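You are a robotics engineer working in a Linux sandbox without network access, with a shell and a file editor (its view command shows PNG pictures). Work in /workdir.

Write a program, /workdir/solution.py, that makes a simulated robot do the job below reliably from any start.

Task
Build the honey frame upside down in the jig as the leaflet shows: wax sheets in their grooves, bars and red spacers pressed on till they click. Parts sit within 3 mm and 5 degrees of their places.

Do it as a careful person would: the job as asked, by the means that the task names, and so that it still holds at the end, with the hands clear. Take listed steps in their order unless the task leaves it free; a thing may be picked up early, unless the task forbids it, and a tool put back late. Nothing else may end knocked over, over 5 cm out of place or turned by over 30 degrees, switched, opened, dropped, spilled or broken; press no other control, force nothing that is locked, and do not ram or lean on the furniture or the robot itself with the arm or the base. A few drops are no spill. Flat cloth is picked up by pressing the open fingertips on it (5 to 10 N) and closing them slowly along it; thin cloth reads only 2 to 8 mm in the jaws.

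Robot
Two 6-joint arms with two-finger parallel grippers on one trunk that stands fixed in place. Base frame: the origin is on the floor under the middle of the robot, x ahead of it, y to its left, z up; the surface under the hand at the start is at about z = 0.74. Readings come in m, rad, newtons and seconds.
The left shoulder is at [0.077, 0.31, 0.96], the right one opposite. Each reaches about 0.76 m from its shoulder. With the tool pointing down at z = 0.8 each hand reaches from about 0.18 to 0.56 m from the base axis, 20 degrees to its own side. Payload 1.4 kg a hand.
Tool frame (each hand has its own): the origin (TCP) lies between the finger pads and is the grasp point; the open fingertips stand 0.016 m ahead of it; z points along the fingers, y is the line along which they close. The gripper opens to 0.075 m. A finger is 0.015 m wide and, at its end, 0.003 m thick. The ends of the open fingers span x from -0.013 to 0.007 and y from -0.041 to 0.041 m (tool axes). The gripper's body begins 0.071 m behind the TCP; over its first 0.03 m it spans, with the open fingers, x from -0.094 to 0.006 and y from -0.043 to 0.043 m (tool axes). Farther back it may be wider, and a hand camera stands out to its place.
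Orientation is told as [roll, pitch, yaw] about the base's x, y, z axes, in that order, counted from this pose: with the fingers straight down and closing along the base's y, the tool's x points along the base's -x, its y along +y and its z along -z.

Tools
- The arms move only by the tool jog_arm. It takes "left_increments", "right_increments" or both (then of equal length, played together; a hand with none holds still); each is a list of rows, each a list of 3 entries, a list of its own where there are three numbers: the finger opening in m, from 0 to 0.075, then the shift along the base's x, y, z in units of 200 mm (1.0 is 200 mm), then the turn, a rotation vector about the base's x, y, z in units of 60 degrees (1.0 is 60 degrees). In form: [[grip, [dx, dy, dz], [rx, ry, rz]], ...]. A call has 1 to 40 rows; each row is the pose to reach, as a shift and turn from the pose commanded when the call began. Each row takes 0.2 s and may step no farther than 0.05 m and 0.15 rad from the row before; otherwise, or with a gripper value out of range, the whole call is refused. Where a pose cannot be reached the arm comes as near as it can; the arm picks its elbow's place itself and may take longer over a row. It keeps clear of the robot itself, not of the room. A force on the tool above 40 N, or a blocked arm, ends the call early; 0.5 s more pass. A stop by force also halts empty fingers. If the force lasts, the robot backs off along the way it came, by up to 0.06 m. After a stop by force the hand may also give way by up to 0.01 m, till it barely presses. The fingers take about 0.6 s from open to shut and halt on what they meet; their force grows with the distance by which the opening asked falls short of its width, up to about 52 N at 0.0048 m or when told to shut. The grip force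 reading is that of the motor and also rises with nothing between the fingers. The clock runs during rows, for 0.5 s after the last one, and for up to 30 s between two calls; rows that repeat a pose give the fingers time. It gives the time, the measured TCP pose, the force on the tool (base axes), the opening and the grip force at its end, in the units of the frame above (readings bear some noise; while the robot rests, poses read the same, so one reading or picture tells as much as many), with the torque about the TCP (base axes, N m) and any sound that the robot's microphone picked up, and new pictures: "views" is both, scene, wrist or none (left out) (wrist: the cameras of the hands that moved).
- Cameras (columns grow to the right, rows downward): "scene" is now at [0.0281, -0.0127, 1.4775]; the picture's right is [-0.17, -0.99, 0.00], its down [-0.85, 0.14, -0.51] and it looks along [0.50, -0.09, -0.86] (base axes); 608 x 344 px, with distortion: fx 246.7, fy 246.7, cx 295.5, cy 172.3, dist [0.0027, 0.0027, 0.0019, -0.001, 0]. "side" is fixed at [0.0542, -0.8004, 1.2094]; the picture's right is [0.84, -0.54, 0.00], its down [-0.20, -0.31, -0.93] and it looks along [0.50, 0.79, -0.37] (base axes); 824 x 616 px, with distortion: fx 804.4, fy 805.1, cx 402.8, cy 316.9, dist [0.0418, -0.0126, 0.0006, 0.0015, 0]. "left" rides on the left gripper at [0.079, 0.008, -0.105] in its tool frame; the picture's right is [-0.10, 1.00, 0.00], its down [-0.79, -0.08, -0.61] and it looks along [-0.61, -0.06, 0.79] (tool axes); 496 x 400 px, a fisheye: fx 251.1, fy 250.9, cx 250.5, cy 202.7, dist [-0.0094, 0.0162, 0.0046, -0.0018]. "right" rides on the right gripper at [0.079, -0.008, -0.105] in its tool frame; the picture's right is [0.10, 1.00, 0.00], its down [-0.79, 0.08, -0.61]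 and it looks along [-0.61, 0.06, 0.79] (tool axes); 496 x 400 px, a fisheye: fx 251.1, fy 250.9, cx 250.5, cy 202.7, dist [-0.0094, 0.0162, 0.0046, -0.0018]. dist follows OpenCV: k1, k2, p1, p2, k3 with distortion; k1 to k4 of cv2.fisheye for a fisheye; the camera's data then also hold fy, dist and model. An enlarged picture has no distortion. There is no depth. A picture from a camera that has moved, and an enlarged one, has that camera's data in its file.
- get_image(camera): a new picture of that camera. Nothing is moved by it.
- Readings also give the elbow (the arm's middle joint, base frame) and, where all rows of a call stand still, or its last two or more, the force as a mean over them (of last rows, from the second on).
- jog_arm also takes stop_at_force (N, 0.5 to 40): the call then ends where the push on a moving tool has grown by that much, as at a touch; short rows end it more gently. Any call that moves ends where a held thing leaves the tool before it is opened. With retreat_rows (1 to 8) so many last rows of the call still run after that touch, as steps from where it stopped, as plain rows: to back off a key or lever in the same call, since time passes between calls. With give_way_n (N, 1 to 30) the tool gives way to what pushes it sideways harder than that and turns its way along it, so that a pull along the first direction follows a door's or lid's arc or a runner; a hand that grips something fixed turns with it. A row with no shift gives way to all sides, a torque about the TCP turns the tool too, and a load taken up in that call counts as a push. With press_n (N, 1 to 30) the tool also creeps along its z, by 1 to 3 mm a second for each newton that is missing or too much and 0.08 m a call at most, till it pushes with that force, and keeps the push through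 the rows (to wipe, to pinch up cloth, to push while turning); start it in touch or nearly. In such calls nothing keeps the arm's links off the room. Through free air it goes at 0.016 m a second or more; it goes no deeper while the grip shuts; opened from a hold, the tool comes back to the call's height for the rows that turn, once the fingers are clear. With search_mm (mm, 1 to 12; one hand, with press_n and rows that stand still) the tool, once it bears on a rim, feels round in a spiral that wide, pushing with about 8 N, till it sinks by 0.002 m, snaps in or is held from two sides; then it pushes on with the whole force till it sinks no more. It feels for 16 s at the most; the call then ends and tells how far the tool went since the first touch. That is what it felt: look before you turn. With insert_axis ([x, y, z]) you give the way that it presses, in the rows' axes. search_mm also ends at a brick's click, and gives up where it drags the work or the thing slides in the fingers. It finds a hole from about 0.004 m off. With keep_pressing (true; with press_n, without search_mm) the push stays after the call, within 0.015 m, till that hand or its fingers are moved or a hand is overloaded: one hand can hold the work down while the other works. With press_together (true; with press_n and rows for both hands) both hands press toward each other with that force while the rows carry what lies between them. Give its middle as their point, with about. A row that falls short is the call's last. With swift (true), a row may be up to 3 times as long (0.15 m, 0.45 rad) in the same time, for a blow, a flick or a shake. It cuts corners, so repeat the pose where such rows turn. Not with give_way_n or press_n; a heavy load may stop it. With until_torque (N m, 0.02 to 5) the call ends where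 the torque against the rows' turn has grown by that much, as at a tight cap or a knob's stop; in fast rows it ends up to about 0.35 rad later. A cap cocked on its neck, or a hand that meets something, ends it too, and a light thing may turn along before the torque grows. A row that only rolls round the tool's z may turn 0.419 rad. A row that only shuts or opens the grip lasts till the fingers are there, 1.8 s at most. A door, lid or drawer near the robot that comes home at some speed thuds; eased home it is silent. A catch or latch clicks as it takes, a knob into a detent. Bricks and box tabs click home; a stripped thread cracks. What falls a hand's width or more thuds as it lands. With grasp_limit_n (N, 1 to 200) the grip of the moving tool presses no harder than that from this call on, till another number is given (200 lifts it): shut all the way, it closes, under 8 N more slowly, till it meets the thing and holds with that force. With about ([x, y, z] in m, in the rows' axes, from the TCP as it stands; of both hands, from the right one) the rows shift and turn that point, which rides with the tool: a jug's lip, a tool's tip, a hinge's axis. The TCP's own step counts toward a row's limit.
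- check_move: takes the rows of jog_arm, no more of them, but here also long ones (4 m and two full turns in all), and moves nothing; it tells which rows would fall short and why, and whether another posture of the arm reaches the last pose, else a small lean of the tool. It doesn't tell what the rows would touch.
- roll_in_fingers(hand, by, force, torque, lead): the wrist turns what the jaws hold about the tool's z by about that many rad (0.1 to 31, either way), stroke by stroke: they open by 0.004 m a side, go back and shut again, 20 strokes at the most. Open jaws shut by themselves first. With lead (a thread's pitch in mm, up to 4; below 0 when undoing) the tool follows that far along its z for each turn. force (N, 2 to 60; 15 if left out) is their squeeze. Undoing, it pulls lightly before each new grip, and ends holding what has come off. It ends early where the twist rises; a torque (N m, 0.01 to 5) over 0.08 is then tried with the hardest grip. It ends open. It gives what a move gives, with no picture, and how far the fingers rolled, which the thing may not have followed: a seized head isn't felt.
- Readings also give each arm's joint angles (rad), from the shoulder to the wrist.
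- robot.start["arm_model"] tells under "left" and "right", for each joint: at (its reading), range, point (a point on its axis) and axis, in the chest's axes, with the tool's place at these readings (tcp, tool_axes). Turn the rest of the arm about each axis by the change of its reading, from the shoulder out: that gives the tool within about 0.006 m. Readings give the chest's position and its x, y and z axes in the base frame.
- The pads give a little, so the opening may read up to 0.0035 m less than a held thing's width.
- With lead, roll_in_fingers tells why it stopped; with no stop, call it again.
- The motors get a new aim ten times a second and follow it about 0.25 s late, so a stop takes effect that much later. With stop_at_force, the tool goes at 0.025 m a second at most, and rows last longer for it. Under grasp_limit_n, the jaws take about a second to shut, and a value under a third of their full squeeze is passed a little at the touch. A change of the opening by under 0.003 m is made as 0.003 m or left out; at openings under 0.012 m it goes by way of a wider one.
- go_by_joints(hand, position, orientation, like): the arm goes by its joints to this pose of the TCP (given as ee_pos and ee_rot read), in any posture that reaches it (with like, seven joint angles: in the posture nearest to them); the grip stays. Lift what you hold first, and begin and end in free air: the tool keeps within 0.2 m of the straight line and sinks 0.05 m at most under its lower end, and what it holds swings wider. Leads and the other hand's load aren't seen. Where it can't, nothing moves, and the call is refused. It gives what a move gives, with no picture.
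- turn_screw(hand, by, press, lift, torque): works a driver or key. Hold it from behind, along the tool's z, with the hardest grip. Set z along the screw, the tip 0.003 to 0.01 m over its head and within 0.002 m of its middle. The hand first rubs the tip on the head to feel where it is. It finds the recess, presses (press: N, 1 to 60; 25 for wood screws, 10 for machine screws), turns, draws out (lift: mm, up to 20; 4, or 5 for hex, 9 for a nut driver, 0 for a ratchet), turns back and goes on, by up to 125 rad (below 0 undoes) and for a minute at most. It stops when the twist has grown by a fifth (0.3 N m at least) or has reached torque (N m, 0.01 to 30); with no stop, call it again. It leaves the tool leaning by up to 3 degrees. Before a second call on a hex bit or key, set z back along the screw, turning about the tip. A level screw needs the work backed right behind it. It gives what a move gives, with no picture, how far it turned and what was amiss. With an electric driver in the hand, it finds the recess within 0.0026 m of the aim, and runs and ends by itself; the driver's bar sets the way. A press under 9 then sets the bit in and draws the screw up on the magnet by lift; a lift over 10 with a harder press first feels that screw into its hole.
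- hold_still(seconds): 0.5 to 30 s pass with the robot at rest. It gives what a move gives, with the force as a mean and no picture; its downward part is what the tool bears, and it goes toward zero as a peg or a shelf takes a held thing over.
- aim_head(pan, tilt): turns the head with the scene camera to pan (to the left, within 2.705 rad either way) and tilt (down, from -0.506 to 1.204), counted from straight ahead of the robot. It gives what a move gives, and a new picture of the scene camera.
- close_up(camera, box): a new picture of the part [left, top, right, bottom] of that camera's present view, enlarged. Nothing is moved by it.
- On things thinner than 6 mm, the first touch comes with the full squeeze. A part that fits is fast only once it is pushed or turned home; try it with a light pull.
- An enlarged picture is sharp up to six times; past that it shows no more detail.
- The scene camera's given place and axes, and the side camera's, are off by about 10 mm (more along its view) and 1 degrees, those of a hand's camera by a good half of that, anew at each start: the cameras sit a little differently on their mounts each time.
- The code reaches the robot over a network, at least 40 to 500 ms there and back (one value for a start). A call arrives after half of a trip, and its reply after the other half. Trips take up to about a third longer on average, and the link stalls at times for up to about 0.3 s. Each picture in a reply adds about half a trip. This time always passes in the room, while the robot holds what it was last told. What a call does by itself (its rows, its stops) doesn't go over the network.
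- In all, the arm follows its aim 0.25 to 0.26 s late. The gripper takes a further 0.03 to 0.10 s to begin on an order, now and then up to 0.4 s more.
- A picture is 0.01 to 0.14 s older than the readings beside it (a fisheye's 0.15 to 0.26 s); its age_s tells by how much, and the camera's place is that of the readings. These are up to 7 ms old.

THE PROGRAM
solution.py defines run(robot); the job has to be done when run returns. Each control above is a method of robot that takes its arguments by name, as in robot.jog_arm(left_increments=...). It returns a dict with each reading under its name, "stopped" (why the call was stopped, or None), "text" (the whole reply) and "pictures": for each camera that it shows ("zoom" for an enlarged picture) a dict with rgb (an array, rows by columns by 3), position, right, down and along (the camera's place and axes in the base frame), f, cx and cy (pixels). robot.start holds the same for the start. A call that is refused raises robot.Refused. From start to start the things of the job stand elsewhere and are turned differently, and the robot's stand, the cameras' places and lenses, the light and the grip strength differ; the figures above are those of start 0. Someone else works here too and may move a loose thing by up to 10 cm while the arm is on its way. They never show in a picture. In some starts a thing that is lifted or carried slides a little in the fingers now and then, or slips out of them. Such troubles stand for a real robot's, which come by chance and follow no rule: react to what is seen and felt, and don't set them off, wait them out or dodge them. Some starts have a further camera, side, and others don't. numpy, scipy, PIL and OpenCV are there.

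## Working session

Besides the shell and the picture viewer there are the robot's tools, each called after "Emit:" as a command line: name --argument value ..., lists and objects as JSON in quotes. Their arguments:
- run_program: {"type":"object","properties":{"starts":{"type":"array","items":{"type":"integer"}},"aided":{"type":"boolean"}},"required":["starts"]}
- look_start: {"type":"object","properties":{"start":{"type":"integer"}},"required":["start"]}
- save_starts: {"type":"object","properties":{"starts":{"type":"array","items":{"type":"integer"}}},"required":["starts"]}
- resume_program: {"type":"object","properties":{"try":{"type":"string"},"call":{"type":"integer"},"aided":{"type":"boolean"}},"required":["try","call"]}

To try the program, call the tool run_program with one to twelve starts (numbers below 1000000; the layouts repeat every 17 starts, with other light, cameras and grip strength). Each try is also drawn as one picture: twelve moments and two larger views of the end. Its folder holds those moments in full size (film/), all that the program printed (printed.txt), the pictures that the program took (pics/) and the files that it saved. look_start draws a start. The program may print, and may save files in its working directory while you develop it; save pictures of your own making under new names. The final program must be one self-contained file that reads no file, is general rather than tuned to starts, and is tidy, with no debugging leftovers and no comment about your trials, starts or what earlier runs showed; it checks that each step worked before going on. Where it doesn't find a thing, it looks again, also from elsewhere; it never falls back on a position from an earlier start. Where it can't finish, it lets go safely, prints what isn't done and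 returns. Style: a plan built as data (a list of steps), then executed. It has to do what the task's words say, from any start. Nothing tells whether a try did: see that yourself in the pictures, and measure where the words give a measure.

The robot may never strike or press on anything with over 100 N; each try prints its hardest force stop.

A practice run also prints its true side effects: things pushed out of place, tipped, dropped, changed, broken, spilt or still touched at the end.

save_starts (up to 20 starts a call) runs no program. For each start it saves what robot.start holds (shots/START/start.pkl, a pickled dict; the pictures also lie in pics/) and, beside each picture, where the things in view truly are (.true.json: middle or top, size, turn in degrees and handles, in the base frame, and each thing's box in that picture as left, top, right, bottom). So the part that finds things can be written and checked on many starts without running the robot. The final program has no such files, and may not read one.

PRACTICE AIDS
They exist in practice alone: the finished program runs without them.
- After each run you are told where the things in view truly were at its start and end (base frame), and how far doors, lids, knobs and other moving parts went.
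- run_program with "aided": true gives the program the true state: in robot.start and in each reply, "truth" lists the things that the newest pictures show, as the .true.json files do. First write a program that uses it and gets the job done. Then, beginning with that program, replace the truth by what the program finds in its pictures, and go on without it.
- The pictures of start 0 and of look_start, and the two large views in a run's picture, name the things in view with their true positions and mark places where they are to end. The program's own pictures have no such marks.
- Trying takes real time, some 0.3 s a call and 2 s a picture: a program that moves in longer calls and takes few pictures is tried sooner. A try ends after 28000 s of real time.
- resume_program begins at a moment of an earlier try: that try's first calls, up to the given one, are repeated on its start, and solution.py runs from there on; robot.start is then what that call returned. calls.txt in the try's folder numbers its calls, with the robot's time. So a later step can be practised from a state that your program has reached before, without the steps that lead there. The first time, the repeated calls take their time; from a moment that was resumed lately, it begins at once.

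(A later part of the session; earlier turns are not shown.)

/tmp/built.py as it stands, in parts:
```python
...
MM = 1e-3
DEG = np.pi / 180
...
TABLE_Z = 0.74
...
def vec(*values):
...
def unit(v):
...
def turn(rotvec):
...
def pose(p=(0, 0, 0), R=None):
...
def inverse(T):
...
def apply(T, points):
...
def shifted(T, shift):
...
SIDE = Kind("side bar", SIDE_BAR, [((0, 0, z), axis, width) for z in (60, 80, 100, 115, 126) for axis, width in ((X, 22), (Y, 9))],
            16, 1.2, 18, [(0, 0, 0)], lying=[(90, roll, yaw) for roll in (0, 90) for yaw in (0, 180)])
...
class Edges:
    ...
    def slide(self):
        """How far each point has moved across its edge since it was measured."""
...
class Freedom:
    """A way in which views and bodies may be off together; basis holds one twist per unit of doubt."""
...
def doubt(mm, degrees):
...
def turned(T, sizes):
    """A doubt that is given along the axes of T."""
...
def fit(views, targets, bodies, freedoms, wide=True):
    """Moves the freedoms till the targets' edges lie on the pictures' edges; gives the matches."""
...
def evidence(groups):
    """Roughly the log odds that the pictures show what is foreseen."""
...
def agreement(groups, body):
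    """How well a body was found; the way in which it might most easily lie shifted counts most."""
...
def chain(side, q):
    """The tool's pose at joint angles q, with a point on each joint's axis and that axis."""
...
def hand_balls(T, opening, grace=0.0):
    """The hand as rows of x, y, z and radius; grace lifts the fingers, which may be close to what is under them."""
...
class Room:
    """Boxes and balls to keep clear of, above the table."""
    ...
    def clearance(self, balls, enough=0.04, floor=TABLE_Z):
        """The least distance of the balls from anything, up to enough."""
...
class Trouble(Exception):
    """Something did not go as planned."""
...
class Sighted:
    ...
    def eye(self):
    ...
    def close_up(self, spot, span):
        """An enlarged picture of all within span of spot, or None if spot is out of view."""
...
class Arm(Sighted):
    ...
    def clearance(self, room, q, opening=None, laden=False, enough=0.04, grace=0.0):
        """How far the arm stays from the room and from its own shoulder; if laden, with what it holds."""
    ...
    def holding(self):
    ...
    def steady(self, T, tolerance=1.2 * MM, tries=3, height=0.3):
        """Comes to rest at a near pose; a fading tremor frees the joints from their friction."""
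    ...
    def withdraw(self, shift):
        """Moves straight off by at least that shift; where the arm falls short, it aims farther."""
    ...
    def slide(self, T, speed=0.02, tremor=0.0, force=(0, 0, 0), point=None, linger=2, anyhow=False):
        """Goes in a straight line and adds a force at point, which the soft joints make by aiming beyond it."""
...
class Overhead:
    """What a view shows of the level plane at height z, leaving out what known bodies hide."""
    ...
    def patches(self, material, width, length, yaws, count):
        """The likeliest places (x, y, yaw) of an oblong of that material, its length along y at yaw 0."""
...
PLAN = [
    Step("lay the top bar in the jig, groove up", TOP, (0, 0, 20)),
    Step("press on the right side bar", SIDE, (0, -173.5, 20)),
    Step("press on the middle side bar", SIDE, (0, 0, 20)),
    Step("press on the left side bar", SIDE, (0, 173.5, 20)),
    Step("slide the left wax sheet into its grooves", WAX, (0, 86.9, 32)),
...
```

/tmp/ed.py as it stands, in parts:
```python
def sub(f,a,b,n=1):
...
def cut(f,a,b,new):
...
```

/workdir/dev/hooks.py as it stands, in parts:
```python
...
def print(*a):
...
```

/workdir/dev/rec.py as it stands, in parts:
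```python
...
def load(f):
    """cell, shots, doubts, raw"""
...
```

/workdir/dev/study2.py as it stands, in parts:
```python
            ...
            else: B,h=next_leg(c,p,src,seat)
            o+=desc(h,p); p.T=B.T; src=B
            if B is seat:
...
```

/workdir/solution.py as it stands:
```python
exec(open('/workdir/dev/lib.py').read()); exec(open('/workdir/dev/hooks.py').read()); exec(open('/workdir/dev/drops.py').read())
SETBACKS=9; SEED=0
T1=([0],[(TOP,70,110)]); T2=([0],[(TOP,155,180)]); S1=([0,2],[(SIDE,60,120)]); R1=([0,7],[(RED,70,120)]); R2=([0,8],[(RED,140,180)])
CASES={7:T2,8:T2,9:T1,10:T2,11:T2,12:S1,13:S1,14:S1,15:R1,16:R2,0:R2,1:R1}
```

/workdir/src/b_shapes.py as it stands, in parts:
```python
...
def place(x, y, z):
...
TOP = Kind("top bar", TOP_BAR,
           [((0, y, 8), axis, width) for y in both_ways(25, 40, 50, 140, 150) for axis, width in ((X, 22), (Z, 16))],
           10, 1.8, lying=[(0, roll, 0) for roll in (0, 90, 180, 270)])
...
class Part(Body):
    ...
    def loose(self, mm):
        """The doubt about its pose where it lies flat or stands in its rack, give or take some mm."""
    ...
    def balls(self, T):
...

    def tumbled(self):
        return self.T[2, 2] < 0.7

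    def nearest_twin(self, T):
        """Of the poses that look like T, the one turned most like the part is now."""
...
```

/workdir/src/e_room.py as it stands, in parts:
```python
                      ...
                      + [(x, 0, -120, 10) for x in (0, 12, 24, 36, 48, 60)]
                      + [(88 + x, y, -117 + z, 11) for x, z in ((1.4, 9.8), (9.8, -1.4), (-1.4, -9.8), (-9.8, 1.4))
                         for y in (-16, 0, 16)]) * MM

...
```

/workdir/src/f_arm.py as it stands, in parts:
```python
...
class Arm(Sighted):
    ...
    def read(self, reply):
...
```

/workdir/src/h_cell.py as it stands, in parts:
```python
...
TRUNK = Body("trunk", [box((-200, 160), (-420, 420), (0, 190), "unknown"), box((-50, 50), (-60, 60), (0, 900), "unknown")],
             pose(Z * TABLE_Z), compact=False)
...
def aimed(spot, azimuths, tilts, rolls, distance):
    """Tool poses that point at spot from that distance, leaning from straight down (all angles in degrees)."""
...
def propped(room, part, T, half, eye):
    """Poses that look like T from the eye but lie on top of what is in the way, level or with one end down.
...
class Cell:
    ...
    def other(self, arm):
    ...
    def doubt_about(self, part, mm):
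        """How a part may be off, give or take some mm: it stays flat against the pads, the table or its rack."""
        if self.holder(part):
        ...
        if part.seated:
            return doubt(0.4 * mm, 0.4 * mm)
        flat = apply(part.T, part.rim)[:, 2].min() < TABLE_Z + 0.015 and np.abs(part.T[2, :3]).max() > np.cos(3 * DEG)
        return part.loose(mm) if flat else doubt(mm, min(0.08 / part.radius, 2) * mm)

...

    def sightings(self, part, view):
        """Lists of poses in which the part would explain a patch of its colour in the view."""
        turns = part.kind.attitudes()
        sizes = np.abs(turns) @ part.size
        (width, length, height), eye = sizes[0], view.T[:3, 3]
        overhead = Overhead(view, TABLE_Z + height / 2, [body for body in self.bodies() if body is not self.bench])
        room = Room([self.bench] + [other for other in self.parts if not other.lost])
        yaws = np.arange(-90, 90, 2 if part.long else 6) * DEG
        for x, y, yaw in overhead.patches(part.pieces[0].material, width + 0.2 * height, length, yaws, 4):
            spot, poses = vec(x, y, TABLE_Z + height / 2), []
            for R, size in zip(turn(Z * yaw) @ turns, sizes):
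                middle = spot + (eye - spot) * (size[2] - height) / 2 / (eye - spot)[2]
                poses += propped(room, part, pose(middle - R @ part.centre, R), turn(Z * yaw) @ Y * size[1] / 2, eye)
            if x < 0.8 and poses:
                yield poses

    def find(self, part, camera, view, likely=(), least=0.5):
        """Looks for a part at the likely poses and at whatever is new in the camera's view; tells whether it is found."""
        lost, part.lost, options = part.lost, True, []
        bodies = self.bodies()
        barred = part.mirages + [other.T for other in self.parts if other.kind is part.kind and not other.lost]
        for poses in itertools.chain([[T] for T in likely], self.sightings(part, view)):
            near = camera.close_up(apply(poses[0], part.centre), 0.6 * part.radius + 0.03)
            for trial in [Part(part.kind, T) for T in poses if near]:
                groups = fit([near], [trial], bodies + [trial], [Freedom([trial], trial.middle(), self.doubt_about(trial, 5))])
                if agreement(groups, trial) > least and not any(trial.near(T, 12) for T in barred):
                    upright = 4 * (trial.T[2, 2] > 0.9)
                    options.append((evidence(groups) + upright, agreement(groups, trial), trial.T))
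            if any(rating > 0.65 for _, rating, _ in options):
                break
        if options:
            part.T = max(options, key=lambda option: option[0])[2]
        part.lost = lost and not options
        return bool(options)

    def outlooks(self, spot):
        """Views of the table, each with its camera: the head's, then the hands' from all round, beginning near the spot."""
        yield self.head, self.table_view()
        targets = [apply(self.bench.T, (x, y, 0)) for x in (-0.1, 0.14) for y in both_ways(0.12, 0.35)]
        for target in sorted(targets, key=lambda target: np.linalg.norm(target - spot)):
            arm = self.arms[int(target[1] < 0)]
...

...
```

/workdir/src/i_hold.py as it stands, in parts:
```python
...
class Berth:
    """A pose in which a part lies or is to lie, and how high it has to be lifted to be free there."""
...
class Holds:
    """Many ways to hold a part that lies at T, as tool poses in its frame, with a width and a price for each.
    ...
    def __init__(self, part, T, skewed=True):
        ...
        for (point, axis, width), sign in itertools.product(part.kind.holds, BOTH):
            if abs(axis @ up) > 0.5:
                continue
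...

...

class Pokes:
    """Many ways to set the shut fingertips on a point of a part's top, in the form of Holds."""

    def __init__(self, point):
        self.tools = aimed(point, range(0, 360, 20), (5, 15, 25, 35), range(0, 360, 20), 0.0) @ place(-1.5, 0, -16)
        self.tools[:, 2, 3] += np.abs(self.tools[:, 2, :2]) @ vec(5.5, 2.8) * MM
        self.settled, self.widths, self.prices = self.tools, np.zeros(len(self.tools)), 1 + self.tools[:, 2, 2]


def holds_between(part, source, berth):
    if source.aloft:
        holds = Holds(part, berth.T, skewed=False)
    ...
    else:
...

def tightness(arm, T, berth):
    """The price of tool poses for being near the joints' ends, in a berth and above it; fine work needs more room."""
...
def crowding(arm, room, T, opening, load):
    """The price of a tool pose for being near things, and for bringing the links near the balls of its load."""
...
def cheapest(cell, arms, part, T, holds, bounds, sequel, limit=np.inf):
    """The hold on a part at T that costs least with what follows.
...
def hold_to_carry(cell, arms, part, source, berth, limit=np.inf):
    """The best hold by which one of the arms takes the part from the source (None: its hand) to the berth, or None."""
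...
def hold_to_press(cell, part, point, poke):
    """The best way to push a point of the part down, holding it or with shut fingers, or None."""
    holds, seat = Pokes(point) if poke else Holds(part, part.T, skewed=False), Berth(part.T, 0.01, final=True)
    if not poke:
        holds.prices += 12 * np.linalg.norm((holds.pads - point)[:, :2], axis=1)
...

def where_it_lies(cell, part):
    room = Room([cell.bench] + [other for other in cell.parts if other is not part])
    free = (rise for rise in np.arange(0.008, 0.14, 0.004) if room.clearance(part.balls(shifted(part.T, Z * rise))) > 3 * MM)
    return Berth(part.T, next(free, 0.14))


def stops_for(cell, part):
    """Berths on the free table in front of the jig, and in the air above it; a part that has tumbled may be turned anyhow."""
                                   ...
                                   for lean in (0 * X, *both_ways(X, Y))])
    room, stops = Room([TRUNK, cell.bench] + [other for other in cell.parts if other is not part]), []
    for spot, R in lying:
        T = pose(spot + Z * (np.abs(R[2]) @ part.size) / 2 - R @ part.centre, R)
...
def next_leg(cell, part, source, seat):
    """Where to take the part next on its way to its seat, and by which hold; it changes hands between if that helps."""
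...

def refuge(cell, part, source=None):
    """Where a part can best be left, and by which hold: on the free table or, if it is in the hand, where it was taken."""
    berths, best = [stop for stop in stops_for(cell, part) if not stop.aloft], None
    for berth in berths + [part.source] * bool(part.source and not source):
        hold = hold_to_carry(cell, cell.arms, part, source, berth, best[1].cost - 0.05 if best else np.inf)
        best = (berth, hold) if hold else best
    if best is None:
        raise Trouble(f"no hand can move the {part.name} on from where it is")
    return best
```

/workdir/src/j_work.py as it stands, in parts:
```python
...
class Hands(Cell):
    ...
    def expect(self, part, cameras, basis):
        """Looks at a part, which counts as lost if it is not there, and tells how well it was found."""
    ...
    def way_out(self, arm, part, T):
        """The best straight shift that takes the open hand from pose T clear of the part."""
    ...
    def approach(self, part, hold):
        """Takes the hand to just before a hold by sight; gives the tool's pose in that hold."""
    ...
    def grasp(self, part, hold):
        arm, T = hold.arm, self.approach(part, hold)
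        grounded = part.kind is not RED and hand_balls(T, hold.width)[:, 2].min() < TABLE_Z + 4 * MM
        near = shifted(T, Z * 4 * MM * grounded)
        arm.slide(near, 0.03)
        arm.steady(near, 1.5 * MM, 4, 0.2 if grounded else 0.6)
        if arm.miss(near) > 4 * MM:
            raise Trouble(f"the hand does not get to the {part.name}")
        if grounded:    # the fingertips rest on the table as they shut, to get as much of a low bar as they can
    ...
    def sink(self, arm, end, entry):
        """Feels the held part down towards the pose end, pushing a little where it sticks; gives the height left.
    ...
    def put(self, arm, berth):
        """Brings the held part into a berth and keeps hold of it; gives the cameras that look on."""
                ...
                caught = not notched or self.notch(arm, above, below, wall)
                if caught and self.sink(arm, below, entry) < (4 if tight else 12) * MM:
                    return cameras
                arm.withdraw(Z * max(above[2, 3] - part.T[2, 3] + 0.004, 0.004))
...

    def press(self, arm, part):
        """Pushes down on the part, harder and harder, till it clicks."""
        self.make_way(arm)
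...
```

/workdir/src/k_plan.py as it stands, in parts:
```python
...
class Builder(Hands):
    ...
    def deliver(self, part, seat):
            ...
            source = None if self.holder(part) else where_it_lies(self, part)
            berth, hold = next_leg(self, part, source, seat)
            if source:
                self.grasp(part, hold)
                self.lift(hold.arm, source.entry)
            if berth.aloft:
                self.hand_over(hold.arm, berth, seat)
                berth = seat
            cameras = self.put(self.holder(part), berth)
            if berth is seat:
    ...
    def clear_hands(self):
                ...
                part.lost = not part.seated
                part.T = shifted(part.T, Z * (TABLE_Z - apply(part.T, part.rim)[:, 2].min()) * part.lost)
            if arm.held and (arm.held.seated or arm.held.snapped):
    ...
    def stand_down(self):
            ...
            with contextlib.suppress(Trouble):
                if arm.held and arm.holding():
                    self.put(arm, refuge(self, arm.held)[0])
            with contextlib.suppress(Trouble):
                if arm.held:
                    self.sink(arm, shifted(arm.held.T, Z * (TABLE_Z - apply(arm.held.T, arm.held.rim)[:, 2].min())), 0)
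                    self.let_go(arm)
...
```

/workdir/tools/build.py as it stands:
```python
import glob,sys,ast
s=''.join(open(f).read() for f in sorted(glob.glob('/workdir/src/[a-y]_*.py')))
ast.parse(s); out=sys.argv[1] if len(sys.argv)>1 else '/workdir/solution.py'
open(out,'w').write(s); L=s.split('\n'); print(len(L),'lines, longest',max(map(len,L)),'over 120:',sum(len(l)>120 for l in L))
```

```bash
cd /workdir && ls runs/035_start86/ | tr '\n' ' '; ls runs/035_start86/film; grep -n "42[3-7]\.\|46[2-6]\." runs/035_start86/calls.txt | cut -c1-400 | head -12; python3 dev/see.py 035_start86/v028 035_start86/v030 2>&1 | tail -3
```

```text
calls.txt film film.png log.txt pics printed.txt setback217.pkl setback343.pkl setback426.pkl setback466.pkl setback568.pkl solution.py v001.jpg v002.jpg v002.pkl v003.jpg v003.pkl v004.jpg v004.pkl v005.jpg v005.pkl v006.jpg v006.pkl v007.jpg v007.pkl v008.jpg v008.pkl v009.jpg v009.pkl v010.jpg v010.pkl v011.jpg v011.pkl v012.jpg v012.pkl v013.jpg v013.pkl v014.jpg v014.pkl v015.jpg v016.jpg v016.pkl v017.jpg v018.jpg v018.pkl v019.jpg v019.pkl v020.jpg v020.pkl v021.jpg v021.pkl v022.jpg v022.pkl v023.jpg v024.jpg v024.pkl v025.jpg v025.pkl v026.jpg v027.jpg v027.pkl v028.jpg v028.pkl v029.jpg v029.pkl v030.jpg v030.pkl v031.jpg v031.pkl v032.jpg v032.pkl v033.jpg v033.pkl v034.jpg v034.pkl v035.jpg v036.jpg v036.pkl v037.jpg v037.pkl v038.jpg v038.pkl v039.jpg v039.pkl v040.jpg v040.pkl v041.jpg v041.pkl v042.jpg v042.pkl v043.jpg v043.pkl v044.jpg v044.pkl v045.jpg v045.pkl 00_0s.png
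01_25s.png
02_60s.png
03_91s.png
04_123s.png
05_160s.png
06_190s.png
07_270s.png
08_347s.png
09_454s.png
10_596s.png
11_713s.png
192:192 424.1 s jog_arm
193:193 424.2 s close_up
194:194 424.3 s close_up
195:195 425.7 s jog_arm
196:196 426.5 s go_by_joints
197:197 427.7 s jog_arm
203:203 462.6 s jog_arm
204:204 462.7 s close_up
205:205 462.9 s close_up
206:206 464.8 s jog_arm
207:207 465.6 s go_by_joints
208:208 466.9 s jog_arm
    {} odds 70.6 {'right': 0.76, 'spacer': 0.77} [array([-0.2, -0.9,  1.2, 14.7, -0.4])]
035_start86/v030 462.6 [array([  0.75,   0.13,   1.11, -38.99,  -0.97])]
    {} odds 77.0 {'right': 0.72, 'scene': 0.87, 'spacer': 0.66} [array([ -0.2,  -0.1,   0.7, -38.9,  -0.9])]
```

View /tmp/o.png

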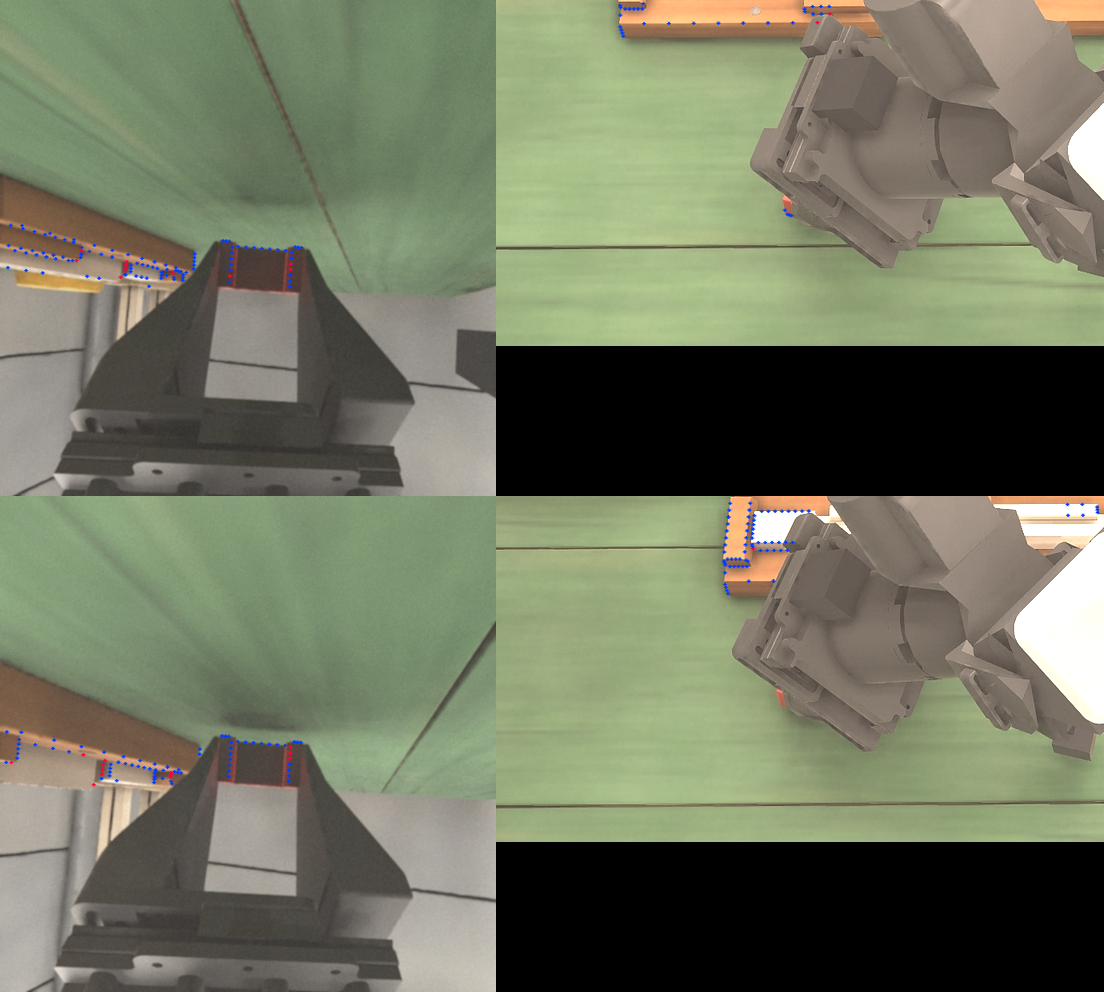

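View /workdir/runs/035_start86/film/09_454s.png

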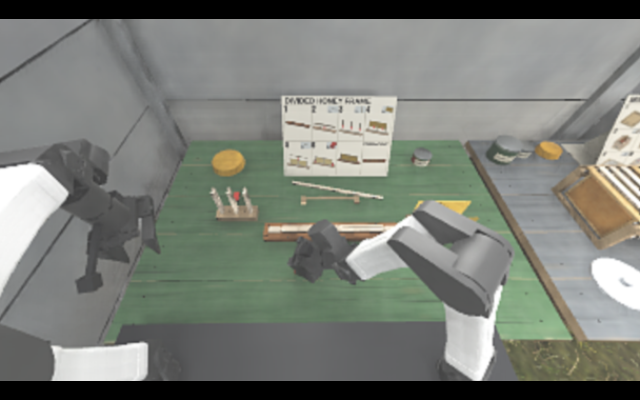

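```bash
cd /workdir && cat dev/rec.py; cat > /tmp/t8.py <<'EOF'
exec(open('/workdir/dev/lib.py').read()); exec(open('/workdir/dev/rec.py').read().split("if __name__")[0])
for n in ('v028','setback426','v030','setback466','v032','setback568'):
    d=pickle.load(open(f'/workdir/runs/035_start86/{n}.pkl','rb')); a=d['cams']['right']; T=a['T']
    b=hand_balls(T,0.036); k=np.argmin(b[:,2]-b[:,3]); cam=b[-12:]
    print(n,'tcp z',round((T[2,3]-.74)*1e3,1),'lean',round(np.degrees(np.arccos(-T[2,2]))),'x-axis up',round(T[2,0],2),'cam low',round(((cam[:,2]-cam[:,3]).min()-.74)*1e3,1),'lowest',round((b[k,2]-b[k,3]-.74)*1e3,1))
EOF
python3 /tmp/t8.py
```

```text
exec(open('/workdir/dev/lib.py').read())
KN={k.name:k for k in (TOP,SIDE,WAX,BOTTOM,RED)}
class _Fake: start=pickle.load(open('/workdir/shots/0/start.pkl','rb'))
class _Bare:
    def bare(s,p): return True
def vload(vd):
    v=View.__new__(View); v.__dict__.update(vd)
    if 'rgb' in vd: v.rgb=cv2.imdecode(v.rgb,1); v.smooth=cv2.GaussianBlur(v.rgb.astype(np.float32),(0,0),0.8)
    return v
def load(f):
    """cell, shots, doubts, raw"""
    d=pickle.load(open(f,'rb')); c=Builder(_Fake); c.bench=Body('bench',BENCH,d['bench'],False); c.table=_Bare()
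    c.backdrop=[Body("backdrop",[box((0,100),(0,30),(-50,290),"unknown")],T) for T in d['backdrop']]+[Body('wall',WALL,c.bench.T)]
    for n,T,seated in d['parts']: p=Part(KN[n],T); p.seated=seated; c.parts.append(p)
    cams={x.name:x for x in [c.head]+c.arms}
    for n,cd in d['cams'].items():
        cams[n].__dict__.update(cd); cams[n].whole=vload(cd['whole']); cams[n].held=None if cd['held'] is None else c.parts[cd['held']]
    for a in c.arms: a.arrange()
    for a in c.arms: a.first_grip=a.grip if a.first_grip is None else a.first_grip
    return c,[(cams[n],vload(vd)) for n,vd in d.get('shots',())],{c.parts[i]:b for i,b in d.get('doubts',())},d
v028 tcp z 40.5 lean 49 x-axis up -0.76 cam low 31.4 lowest 24.5
setback426 tcp z 19.2 lean 47 x-axis up -0.73 cam low 15.2 lowest 2.8
v030 tcp z 25.2 lean 49 x-axis up -0.76 cam low 16.1 lowest 9.4
setback466 tcp z 17.6 lean 49 x-axis up -0.76 cam low 8.9 lowest 1.9
v032 tcp z 24.3 lean 49 x-axis up -0.75 cam low 16.3 lowest 8.5
setback568 tcp z 272.8 lean 16 x-axis up -0.28 cam low 339.9 lowest 255.0
```

```bash
cd /workdir && cp -r src /tmp/src_bak_2010 && cat /tmp/ed.py && cat > /tmp/e1.py <<'EOF'
exec(open('/tmp/ed.py').read())
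sub('e_room.py','''+ [(88 + x, y, -117 + z, 11) for x, z in ((1.4, 9.8), (9.8, -1.4), (-1.4, -9.8), (-9.8, 1.4))
                         for y in (-16, 0, 16)]) * MM''','''+ [(x, y, z, 11) for x, z in ((89, -107), (98, -118), (87, -127), (78, -116), (103, -105))
                         for y in (-16, 0, 16)]) * MM''')
sub('h_cell.py','''        return part.loose(mm) if flat else doubt(mm, min(0.08 / part.radius, 2) * mm)''',
'''        girths = np.linalg.norm(part.size * (1 - np.eye(3)), axis=1)
        return part.loose(mm) if flat else turned(part.T, doubt(mm, np.minimum(0.16 / girths, 2) * mm))''')
sub('h_cell.py','''        flat = apply(part.T, part.rim)[:, 2].min() < TABLE_Z + 0.015 and np.abs(part.T[2, :3]).max() > np.cos(3 * DEG)
''','''        flat = part.level() and part.height() < 0.015
''')
sub('b_shapes.py','''    def tumbled(self):
''','''    def height(self):
        """How far its lowest point is above the table."""
        return apply(self.T, self.rim)[:, 2].min() - TABLE_Z

    def level(self):
        return np.abs(self.T[2, :3]).max() > np.cos(3 * DEG)

    def tumbled(self):
''')
sub('k_plan.py','''part.T = shifted(part.T, Z * (TABLE_Z - apply(part.T, part.rim)[:, 2].min()) * part.lost)''','''part.T = shifted(part.T, -Z * part.height() * part.lost)''')
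sub('k_plan.py','''shifted(arm.held.T, Z * (TABLE_Z - apply(arm.held.T, arm.held.rim)[:, 2].min()))''','''shifted(arm.held.T, -Z * arm.held.height())''')
cut('h_cell.py','    def sightings(self','    def outlooks(','''    def sightings(self, part, view):
        """Lists of poses in which the part would explain a patch of its colour; a fallen bar may lean on something."""
        rolls = (0, -30, 30) if part.long and part.tried else (0,)
        attitudes = [(roll, turn(Y * roll * DEG) @ R) for roll in rolls for R in part.kind.attitudes()]
        (width, length, height), eye = np.abs(attitudes[0][1]) @ part.size, view.T[:3, 3]
        overhead = Overhead(view, TABLE_Z + height / 2, [body for body in self.bodies() if body is not self.bench])
        room = Room([self.bench] + [other for other in self.parts if not other.lost])
        yaws = np.arange(-90, 90, 2 if part.long else 6) * DEG
        for x, y, yaw in overhead.patches(part.pieces[0].material, width + 0.2 * height, length, yaws, 4):
            spot, poses = vec(x, y, TABLE_Z + height / 2), []
            for roll, R in attitudes:
                size, R = np.abs(R) @ part.size, turn(Z * yaw) @ R
                middle = spot + (eye - spot) * (size[2] - height) / 2 / (eye - spot)[2]
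                resting = propped(room, part, pose(middle - R @ part.centre, R), turn(Z * yaw) @ Y * size[1] / 2, eye)
                poses += [T for T in resting if not roll or room.clearance(part.balls(T), floor=-np.inf) < 0.01]
            if x < 0.8 and poses:
                yield poses

    def find(self, part, camera, view, likely=(), least=0.5):
        """Looks for a part at the likely poses and at whatever is new in the view; tells whether it is found."""
        lost, part.lost, options = part.lost, True, []
        bodies = self.bodies()
        barred = part.mirages + [other.T for other in self.parts if other.kind is part.kind and not other.lost]
        for poses in itertools.chain([[T] for T in likely], self.sightings(part, view)):
            near = camera.close_up(apply(poses[0], part.centre), 0.6 * part.radius + 0.03)
            for trial in [Part(part.kind, T) for T in poses if near]:
                freedom = Freedom([trial], trial.middle(), self.doubt_about(trial, 5))
                groups = fit([near], [trial], bodies + [trial], [freedom])
                if agreement(groups, trial) > least and not any(trial.near(T, 12) for T in barred):
                    odds = evidence(groups) + 4 * (trial.T[2, 2] > 0.9) + 2 * trial.level()
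                    options.append((odds, agreement(groups, trial), trial.T))
            if any(rating > 0.65 for _, rating, _ in options):
                break
        if options:
            part.T = part.nearest_twin(max(options, key=lambda option: option[0])[2])
        part.lost = lost and not options
        return bool(options)

''')
sub('i_hold.py','if abs(axis @ up) > 0.5:','if abs(axis @ up) > 0.72:')
cut('i_hold.py','class Pokes:','def holds_between','''class Pokes:
    """Many ways to set the shut fingertips on a spot of a part's upper side, in the form of Holds."""

    def __init__(self, part, spot):
        tools = aimed(spot, range(0, 360, 20), (5, 15, 25, 35), range(0, 360, 20), 0.0) @ place(-1.5, 0, -16)
        tools[:, 2, 3] += np.abs(tools[:, 2, :2]) @ vec(5.5, 2.8) * MM
        self.tools = self.settled = inverse(part.T) @ tools
        self.widths, self.prices = np.zeros(len(tools)), 1 + tools[:, 2, 2]


''')
sub('i_hold.py','''    holds, seat = Pokes(point) if poke else Holds(part, part.T, skewed=False), Berth(part.T, 0.01, final=True)
''','''    holds = Pokes(part, apply(part.T, point)) if poke else Holds(part, part.T, skewed=False)
    seat = Berth(part.T, 0.01, final=True)
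''')
sub('i_hold.py','''def where_it_lies(cell, part):
    room = Room([cell.bench] + [other for other in cell.parts if other is not part])
    free = (rise for rise in np.arange(0.008, 0.14, 0.004) if room.clearance(part.balls(shifted(part.T, Z * rise))) > 3 * MM)
    return Berth(part.T, next(free, 0.14))
''','''def room_around(cell, part):
    return Room([TRUNK, cell.bench] + [other for other in cell.parts if other is not part])


def hold_to_drag(cell, part):
    """The best way to set the shut fingertips on a part, or None, and the shift that then takes it into the open."""
    room, middle, lying = room_around(cell, part), part.middle(), Berth(part.T, 0.01)

    def merit(shift):
        free = [room.clearance(part.balls(shifted(part.T, shift * share)), floor=-np.inf) for share in (0.3, 0.6, 1)]
        return 3 * min(free) + free[-1] - 0.2 * np.linalg.norm((middle + shift - 0.42 * X) * (1, 0.3, 0))

    shift = max((turn(Z * angle * DEG) @ X * 0.04 for angle in range(0, 360, 30)), key=merit)
    holds = Pokes(part, middle + Z * (np.abs(part.T[2, :3]) @ part.size) / 2)
    starts, ends = part.T @ holds.tools, shifted(part.T, shift)
    rooms = {arm: cell.room(arm, without=[part], alone=True) for arm in cell.arms}
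    return cheapest(cell, cell.arms, part, part.T, holds,
                    lambda arm: (tightness(arm, starts, lying), tightness(arm, ends @ holds.tools, lying)),
                    lambda arm, tool, width: tightness(arm, ends @ tool, lying)
                    + crowding(arm, rooms[arm], ends @ tool, width, part.balls(ends))), shift


def where_it_lies(cell, part):
    room = room_around(cell, part)
    for rise in np.arange(0.008, 0.141, 0.004):
        if room.clearance(part.balls(shifted(part.T, Z * rise))) > 3 * MM:
            break
    return Berth(part.T, rise)
''')
sub('i_hold.py','''    room, stops = Room([TRUNK, cell.bench] + [other for other in cell.parts if other is not part]), []
''','''    room, stops = room_around(cell, part), []
''')
s=open('/workdir/src/i_hold.py').read(); s=s[:s.index('def refuge(')]+'''def refuge(cell, part, source=None):
    """Where a part can best be left, and by which hold, or None for both.

    That is the free table; what is in the hand may also go back where it was taken, or be let go a little too high.
    """
    berths, best = [stop for stop in stops_for(cell, part) if not stop.aloft], (None, None)
    berths += [part.source] * bool(part.source and not source)
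    for rise in (0,) if source else (0, 0.008, 0.016):
        for berth in [Berth(shifted(berth.T, Z * rise), berth.entry) for berth in berths]:
            hold = hold_to_carry(cell, cell.arms, part, source, berth, best[1].cost - 0.05 if best[1] else np.inf)
            best = (berth, hold) if hold else best
        if best[1]:
            break
    return best
'''
open('/workdir/src/i_hold.py','w').write(s)
sub('j_work.py','''                if caught and self.sink(arm, below, entry) < (4 if tight else 12) * MM:
''','''                drops_in = not tight or part.kind is TOP and attempt > 0
                if caught and self.sink(arm, below, entry) < (12 if drops_in else 4) * MM:
''')
sub('j_work.py','''                arm, T = hold.arm, self.approach(part, hold)
                arm.slide(shifted(T, Z * 5 * MM), 0.03)
                arm.steady(shifted(T, Z * 5 * MM), 1.5 * MM)
                arm.slide(T, tremor=0.7, force=-2 * Z, linger=4)
                self.press(arm, part)
                arm.withdraw(self.way_out(arm, part, arm.T))
''','''                self.touch(part, hold, 2)
                self.press(hold.arm, part)
                hold.arm.withdraw(self.way_out(hold.arm, part, hold.arm.T))
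''')
sub('j_work.py','''    def press(self, arm, part):
''','''    def touch(self, part, hold, newtons):
        """Sets the shut fingertips on a part; gives the tool's pose."""
        arm, T = hold.arm, self.approach(part, hold)
        arm.slide(shifted(T, Z * 5 * MM), 0.03)
        arm.steady(shifted(T, Z * 5 * MM), 1.5 * MM)
        arm.slide(T, tremor=0.7, force=-newtons * Z, linger=4)
        return T

    def drag(self, part):
        """Draws a part that no hand can take into the open with the shut fingertips."""
        hold, shift = hold_to_drag(self, part)
        if hold is None:
            raise Trouble(f"no hand gets at the {part.name}")
        arm, T = hold.arm, self.touch(part, hold, 3)
        start = arm.T
        arm.slide(shifted(T, shift), 0.015, tremor=0.6, force=unit(shift) - 3 * Z, linger=4)
        part.T = shifted(part.T, (arm.T - start)[:3, 3] * (1, 1, 0))
        arm.withdraw(self.way_out(arm, part, arm.T))
        self.expect(part, [arm, self.head], self.doubt_about(part, 6))

    def press(self, arm, part):
''')
sub('k_plan.py','''            berth, hold = next_leg(self, part, source, seat)
            if source:
''','''            berth, hold = next_leg(self, part, source, seat)
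            if hold is None and source:
                self.drag(part)
                continue
            if hold is None:
                break
            if source:
''')
sub('k_plan.py','''                if arm.held and arm.holding():
                    self.put(arm, refuge(self, arm.held)[0])
''','''                berth = arm.held and arm.holding() and refuge(self, arm.held)[0]
                if berth:
                    self.put(arm, berth)
''')
EOF
python3 /tmp/e1.py && python3 tools/build.py /tmp/built.py
```

```text
def sub(f,a,b,n=1):
    s=open(f).read(); assert s.count(a)>=1,(f,a); open(f,'w').write(s.replace(a,b) if n==0 else s.replace(a,b,n))
def cut(f,a,b,new):
    s=open(f).read(); i=s.index(a); j=s.index(b,i+1) if b else len(s); open(f,'w').write(s[:i]+new+s[j:])Traceback (most recent call last):
  File "/tmp/e1.py", line 2, in <module>
    sub('e_room.py','''+ [(88 + x, y, -117 + z, 11) for x, z in ((1.4, 9.8), (9.8, -1.4), (-1.4, -9.8), (-9.8, 1.4))
    ~~~^^^^^^^^^^^^^^^^^^^^^^^^^^^^^^^^^^^^^^^^^^^^^^^^^^^^^^^^^^^^^^^^^^^^^^^^^^^^^^^^^^^^^^^^^^^^^^^^^^^^^^^^^^^^^
                             for y in (-16, 0, 16)]) * MM''','''+ [(x, y, z, 11) for x, z in ((89, -107), (98, -118), (87, -127), (78, -116), (103, -105))
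                             ^^^^^^^^^^^^^^^^^^^^^^^^^^^^^^^^^^^^^^^^^^^^^^^^^^^^^^^^^^^^^^^^^^^^^^^^^^^^^^^^^^^^^^^^^^^^^^^^^^^^^^^^^^^^^^^^^^^^^^^^^^^^^
                             for y in (-16, 0, 16)]) * MM''')
                             ^^^^^^^^^^^^^^^^^^^^^^^^^^^^^^^^
  File "<string>", line 2, in sub
FileNotFoundError: [Errno 2] No such file or directory: 'e_room.py'
```

```bash
cd /workdir/src && python3 /tmp/e1.py && cd .. && python3 tools/build.py /tmp/built.py && cat > /tmp/t9.py <<'EOF'
exec(open('/workdir/dev/rec.py').read())
for f in ('035_start80/setback211','035_start81/setback251'):
    c,_,_,d=load(f'/workdir/runs/{f}.pkl')
    p=[p for p in c.parts if p.kind is SIDE and p.tumbled()][0]
    t=time.time(); h,s=hold_to_drag(c,p); print(f,apply(inverse(c.bench.T),p.middle())*1e3,h and (h.arm.name,h.cost),s,time.time()-t)
    p.T=shifted(p.T,s*0.7); t=time.time(); b,h=next_leg(c,p,where_it_lies(c,p),c.seat(PLAN[2])); print(b and b.aloft,h and (h.arm.name,h.cost),time.time()-t)
c,_,_,d=load('/workdir/runs/035_start77/setback630.pkl'); p=[a.held for a in c.arms if a.held][0]
t=time.time(); b,h=refuge(c,p); print(b and (inverse(c.bench.T)@b.T)[:3,3]*1e3,h and h.cost,time.time()-t)
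EOF
python3 /tmp/t9.py
```

```text
2182 lines, longest 139 over 120: 49
035_start80/setback211 [-45.97  15.98  12.94] ('left', np.float64(0.0038053019082542328)) [0.   0.04 0.  ] 0.01669478416442871
None None 39.12104320526123
035_start81/setback251 [ -51.38 -147.13    4.25] ('right', np.float64(0.0038053019082541217)) [-0.04  0.    0.  ] 0.018492698669433594
False ('right', np.float64(0.3901839460998872)) 0.09725475311279297
[ -90. -120.    8.] 0.28620820458593327 0.0950615406036377
```

```bash
cd /workdir && (timeout 550 python3 dev/study2.py "range(9)" 0 1 2 3 4 5 6 7 8 > /tmp/s3a.txt 2>&1 &  timeout 550 python3 dev/study2.py "range(9)" 9 10 11 12 13 14 15 16 > /tmp/s3b.txt 2>&1; wait); python3 - <<'EOF'
for a,b in zip(open('/tmp/s2a.txt').readlines()+open('/tmp/s2b.txt').readlines(),open('/tmp/s3a.txt').readlines()+open('/tmp/s3b.txt').readlines()):
    A,B=a.rsplit(' ',1)[0].split(' | '),b.rsplit(' ',1)[0].split(' | ')
    for k,(x,y) in enumerate(zip(A,B)):
        if x!=y: print(a.split()[0],k,x,'=>',y)
EOF
```

```text
0 7 l0.4@[0,12]w37t50s0.54 => l0.5@[0,12]w37t25s0.41
1 0 1 -0.08 r0.1@[25,11]w22t40s0.47 => 1 -0.08 r0.1@[-25,10]w22t35s0.49
1 6 r0.8@[-110,11]w10t45k6s0.48 => r0.8@[-110,11]w10t40k6s0.47
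1 7 l0.8@[0,12]w37t50s0.55 => l0.8@[0,12]w37t30s0.30
3 0 3 -0.03 r0.2@[-25,11]w22t40s0.47 => Traceback (most recent call
4 0 4 -0.03 r0.4@[-25,10]w22t35s0.44 =>   File "/workdir/dev/study2.py", line 23, in
5 0 5 0.07 l0.1@[25,10]w22t25s0.42 =>     o+=desc(h,p); p.T=B.T;
6 0 6 -0.03 l1.7@[-140,15]w22t42k24s0.84 =>                      
7 0 7 0.02 l1.4@[-140,15]w22t44k21s0.68 => AttributeError: 'NoneType' object has no attribute
8 0 8 0.02 l0.1@[25,10]w22t20s0.31 => Traceback (most recent call
9 0 9 -0.03 r0.1@[25,9]w22t15s0.28 =>   File "/workdir/dev/study2.py", line 23, in
10 0 10 -0.08 r0.1@[25,8]w22t5s0.29 =>     o+=desc(h,p); p.T=B.T;
11 0 11 -0.13 r0.1@[-25,9]w22t20s0.37 =>                      
12 0 12 -0.03 r0.1@[-25,11]w22t40s0.47 => AttributeError: 'NoneType' object has no attribute
```

```bash
cd /workdir && sed -i "s/            o+=desc(h,p); p.T=B.T; src=B/            if not h: raise Trouble\n            o+=desc(h,p); p.T=B.T; src=B/" dev/study2.py && cat /tmp/s3a.txt /tmp/s3b.txt | cut -c1-60; (timeout 550 python3 dev/study2.py "range(9)" 3 4 5 6 7 8 > /tmp/s3a2.txt 2>&1 &  timeout 550 python3 dev/study2.py "range(9)" 9 10 11 12 13 14 15 16 > /tmp/s3b.txt 2>&1; wait); cat > /tmp/cmp.py <<'EOF'
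import sys
old={l.split()[0]:l for f in ('/tmp/s2a.txt','/tmp/s2b.txt') for l in open(f)}
for f in sys.argv[1:]:
  for b in open(f):
    a=old[b.split()[0]]; A,B=a.rsplit(' ',1)[0].split(' | '),b.rsplit(' ',1)[0].split(' | ')
    for k,(x,y) in enumerate(zip(A,B)):
        if x!=y: print(a.split()[0],k,x,'=>',y)
EOF
python3 /tmp/cmp.py /tmp/s3a2.txt /tmp/s3b.txt
```

```text
0 -0.03 r0.8@[25,13]w22t33k15s0.62 | l1.5@[0,100]w9t80s0.19 
1 -0.08 r0.1@[-25,10]w22t35s0.49 | r1.8@[0,126]w9t80s0.20 | 
2 0.02 l0.1@[25,10]w22t35s0.43 | l1.3@[0,60]w9t65s0.26 | l0.
Traceback (most recent call last):
  File "/workdir/dev/study2.py", line 23, in <module>
    o+=desc(h,p); p.T=B.T; src=B
                      ^^^
AttributeError: 'NoneType' object has no attribute 'T'
Traceback (most recent call last):
  File "/workdir/dev/study2.py", line 23, in <module>
    o+=desc(h,p); p.T=B.T; src=B
                      ^^^
AttributeError: 'NoneType' object has no attribute 'T'
3 0 3 -0.03 r0.2@[-25,11]w22t40s0.47 => 3 -0.03 r0.2@[-50,10]w22t35s0.47
3 7 l0.4@[0,12]w37t50s0.54 => l0.9@[0,12]w37t25s0.21
3 8 l0.9@[0,11]w20t50>(-90,-120,0)r0.3@[0,12]w37t35s0.48 => NONE
5 4 r0.4@[-60,88]w2t35>(-104,-161,44,air30)l0.2@[-30,100]w2t80s0.47 => r0.4@[-60,88]w2t40>(-104,-161,44,air30)l0.2@[-30,100]w2t80s0.47
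5 7 l0.5@[0,12]w37t50s0.23 => l0.5@[0,12]w37t35s0.43
6 7 l0.4@[0,12]w37t50s0.54 => l1.0@[0,12]w37t35s0.03
7 7 l0.4@[0,12]w37t50s0.41 => l0.0@[0,9]w20t10>(-90,-60,120)l0.3@[0,12]w37t35s0.49
7 8 l0.0@[0,12]w37t15>(-90,60,60)r0.3@[0,12]w37t35s0.50 => l0.0@[0,10]w20t25>(-90,0,60)r0.3@[0,12]w37t35s0.50
8 8 l0.4@[0,11]w37t45>(-90,-240,0)r0.4@[0,12]w37t30s0.47 => l0.4@[0,12]w37t45>(-90,-240,0)r0.4@[0,12]w37t30s0.47
9 8 l0.6@[0,12]w37t40>(-90,-180,0)r0.4@[0,12]w37t30s0.49 => NONE
10 8 l0.2@[0,10]w37t35>(-90,-120,0)r0.3@[0,12]w37t35s0.42 => l0.4@[0,12]w37t35>(-90,-120,0)r0.3@[0,12]w37t35s0.42
11 7 l1.3@[0,12]w37t50s0.53 => l1.4@[0,12]w37t35s0.18
12 0 12 -0.03 r0.1@[-25,11]w22t40s0.47 => 12 -0.03 r0.1@[-25,10]w22t35s0.44
13 0 13 -0.03 r0.1@[-25,11]w22t40s0.47 => 13 -0.03 r0.1@[-25,10]w22t35s0.44
14 7 l0.8@[0,12]w37t50s0.55 => l1.6@[0,12]w37t25s0.07
15 4 r0.4@[-60,88]w2t35>(-104,-161,44,air30)l0.2@[-30,100]w2t80s0.47 => r0.4@[-60,88]w2t40>(-104,-161,44,air30)l0.2@[-30,100]w2t80s0.47
15 8 l0.2@[0,10]w37t35>(-90,-300,30)r0.7@[0,12]w37t30s0.33 => l0.3@[0,12]w37t35>(-90,-300,30)r0.7@[0,12]w37t30s0.33
16 0 16 -0.03 r0.1@[-25,11]w22t40s0.47 => 16 -0.03 r0.2@[-25,10]w22t35s0.44
16 7 l0.4@[0,12]w37t50s0.54 => l0.7@[0,12]w37t30s0.41
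```

```bash
cd /workdir && for r in runs/03[23]_start*; do grep -H -A14 "##### spacer.* t\(4[05]\|5[05]\) " $r/log.txt | grep "#####\|steady\|jaws\|stopped" | sed -E 's/ +/ /g; s/-0\. /0 /g; s/\. / /g; s/runs.//; s/.log.txt//' | cut -c1-150; done | head -60
```

```text
032_start37: 914.6 ##### spacer SEAT [0 190.3 20.4 0 0 0 ] l0.45@[0,0,12] w37 t50 k0 t0.6
032_start37- 942.7 steady l [-0.8 0 -1.1 0.4 -0.2 -0.5] miss0.9 w59.2 F[-0.6 0.1 0.3] sag [4 -2 -17 15 -15 16.] 9s
032_start37- 952.8 steady l [0.8 -0.5 -0.6 0 -0.5 -0.4] miss0.9 w59.2 F[5 5.4 -0.9] sag [4 0 -17 16 -15 16.] 8s
032_start37- 954.9 jaws l 0 w36.5 F[0.9 0.7 0.1] 34.4
032_start37:1059.1 ##### spacer via [-90 -240 0 0 0 150.] l0.93@[0,0,11] w20 t50 k0 t25.9
032_start37-1098.4 steady l [-1.7 0.3 -3.8 0.5 0.2 -1.3] miss2.1 w43.5 F[0.3 -0.2 -0.5] sag [3 -17 11 -13 -5 16.] 5s
032_start37-1103.2 steady l [1 1.1 4.1 0.6 -0.5 -0.7] miss1.9 w43.5 F[8.6 1.3 -0.5] sag [3 -17 17 -16 -5 16.] 5s
032_start37-1118.1 steady l [-0.2 0.6 0.3 0.4 -0.4 -0.8] miss0.7 w43.5 F[5.7 0.4 -0.1] sag [2 -23 17 -16 0 16.] 12s
032_start37-1120.2 jaws l 0 w19.2 F[5.3 0.6 0 ] 39.6
032_start40: 914.0 ##### spacer SEAT [0 190.3 20.4 0 0 0 ] l0.40@[0,0,12] w37 t50 k0 t0.3
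032_start40- 948.7 steady l [0 -2.1 -1.3 -0.3 -0.1 -0.5] miss2.1 w59.2 F[0.4 0.7 -0.8] sag [-1 -19 6 16 16 16.] 14s
032_start40- 950.5 jaws l 0 w36.4 F[0.7 -0.8 -0.3] 36.9
032_start43: 888.9 ##### spacer via [-90 -180 0 0 0 0.] l0.51@[0,0,12] w37 t40 k0 t21.3
032_start43- 926.1 steady l [-1.1 -0.3 -1 0.1 0.1 -0.1] miss1.1 w59.5 F[4.8 -0.4 0.2] sag [1 3 -9 3 -1 0.] 5s
032_start43- 932.5 steady l [-0.8 0.7 -1.3 0 0.1 0.1] miss1.1 w59.5 F[-0.8 0.2 0.2] sag [0 4 -13 4 -2 -1.] 4s
032_start43- 934.6 jaws l 0 w36.4 F[-1.6 0.1 -0.1] 34.4
033_start48: 883.9 ##### spacer SEAT [0 190.3 20.4 0 0 0 ] l1.17@[0,0,12] w37 t50 k0 t5.3
033_start48- 908.4 steady l [-0.1 1.3 -0.8 0.1 0.3 0.2] miss1.3 w59.4 F[-0.6 -0.6 -1.8] sag [-2 -1 1 -4 -1 -0.] 4s
033_start48- 918.0 steady l [-0.8 -0.3 0.6 0 -0.1 0 ] miss0.8 w59.4 F[0.1 0.3 -1.5] sag [1 2 -3 -1 -1 -0.] 7s
033_start48- 920.0 jaws l 0 w36.3 F[-0.8 0.2 0.3] 34.1
033_start49: 935.2 ##### spacer via [-90 -240 0 0 0 0.] l0.22@[0,0,11] w20 t45 k0 t32.6
033_start49- 979.0 steady l [1.6 -0.3 5.3 -0.1 -0.5 -0.1] miss2.3 w42.1 F[0.8 -0.4 0.7] sag [0 8 -5 4 0 0.] 4s
033_start49- 996.9 steady l [0.8 -0.4 0.2 0.1 -0.2 0 ] miss0.9 w42.1 F[-3.7 0.8 0.9] sag [4 12 -7 4 -4 -1.] 15s
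033_start49- 998.9 jaws l 0 w19.3 F[-1.9 0 0.8] 32.5
033_start50:1091.7 ##### spacer SEAT [0 190.3 20.4 0 0 0 ] l0.56@[0,0,12] w37 t50 k0 t0.5
033_start50-1115.9 steady l [-1.6 -0.4 -0.5 0.1 0.2 0.1] miss1.6 w59.3 F[-1 -0.1 -2.8] sag [3 1 -1 -1 -2 -3.] 6s
033_start50-1122.5 steady l [-0.1 0.6 0 0.1 0.1 -0.1] miss0.6 w59.3 F[0.4 0.5 0.5] sag [1 1 -1 -4 -1 -0.] 4s
033_start50-1124.9 jaws l 0 w36.3 F[-0.4 -0.2 0.3] 33.4
033_start51: 859.0 ##### spacer SEAT [0 190.3 20.4 0 0 0 ] l0.76@[0,0,12] w37 t50 k0 t0.8
033_start51- 880.4 steady l [0.3 0 0 0 0 0 ] miss0.3 w59.4 F[-0.3 0.1 -0.2] sag [0 0 1 0 1 0.] 5s
033_start51- 886.8 steady l [-0.1 0.3 0.3 0.1 0 -0.2] miss0.3 w59.4 F[-1.4 0.4 0.3] sag [-1 1 -1 2 1 3.] 4s
033_start51- 889.1 jaws l 0 w36.4 F[-0.1 0.1 0.5] 35.2
033_start54: 917.7 ##### spacer SEAT [0 190.3 20.4 0 0 0 ] l0.43@[0,0,12] w37 t50 k0 t0.6
033_start54- 940.3 steady l [0.1 0.2 -0.9 0 0.2 0 ] miss0.3 w59.3 F[4.2 2.6 -1.2] sag [1 -6 9 -5 0 0.] 8s
033_start54- 942.9 jaws l 0 w36.3 F[1.2 0.9 0.2] 35.0
033_start54:1035.1 ##### spacer via [-90 -240 0 0 0 150.] l0.94@[0,0,11] w20 t50 k0 t30.8
033_start54-1085.8 steady l [0.3 0 -0.1 -0.1 -0.4 -0.1] miss0.3 w43.3 F[1.9 0.1 0.5] sag [0 2 -9 9 1 -1.] 4s
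033_start54-1088.1 jaws l 0 w19.1 F[-0.1 -0.1 0 ] 38.6
033_start56:1050.4 ##### spacer SEAT [0 190.3 20.4 0 0 0 ] l0.65@[0,0,12] w37 t50 k0 t0.4
033_start56-1069.0 steady l [-0.5 -0.4 0.3 -0.2 0.1 -0.1] miss0.6 w59.2 F[-0.8 -1 0.3] sag [0 1 -1 -2 1 1.] 6s
033_start56-1077.5 steady l [-0.9 0.1 -0.4 0 0.1 0.3] miss0.9 w59.2 F[-0.3 0.6 -0.9] sag [1 0 -1 -6 1 -4.] 4s
033_start56-1079.7 jaws l 0 w36.4 F[-0.4 0.5 -0.1] 37.4
033_start57: 802.4 ##### spacer SEAT [0 190.3 20.4 0 0 0 ] l0.40@[0,0,12] w37 t50 k0 t0.2
033_start57- 823.5 steady l [-0.6 1.9 -2 0.2 0.3 0 ] miss2.1 w59.2 F[0 0.6 0 ] sag [-1 -1 -3 1 1 0.] 4s
033_start57- 829.3 steady l [-0.1 -0.3 -0.3 0.1 0.1 -0.1] miss0.3 w59.2 F[1.1 -1.6 -2.4] sag [-1 -2 -1 -1 2 0.] 4s
033_start57- 831.2 jaws l 0 w36.3 F[-0.3 0.3 -0.3] 36.4
```

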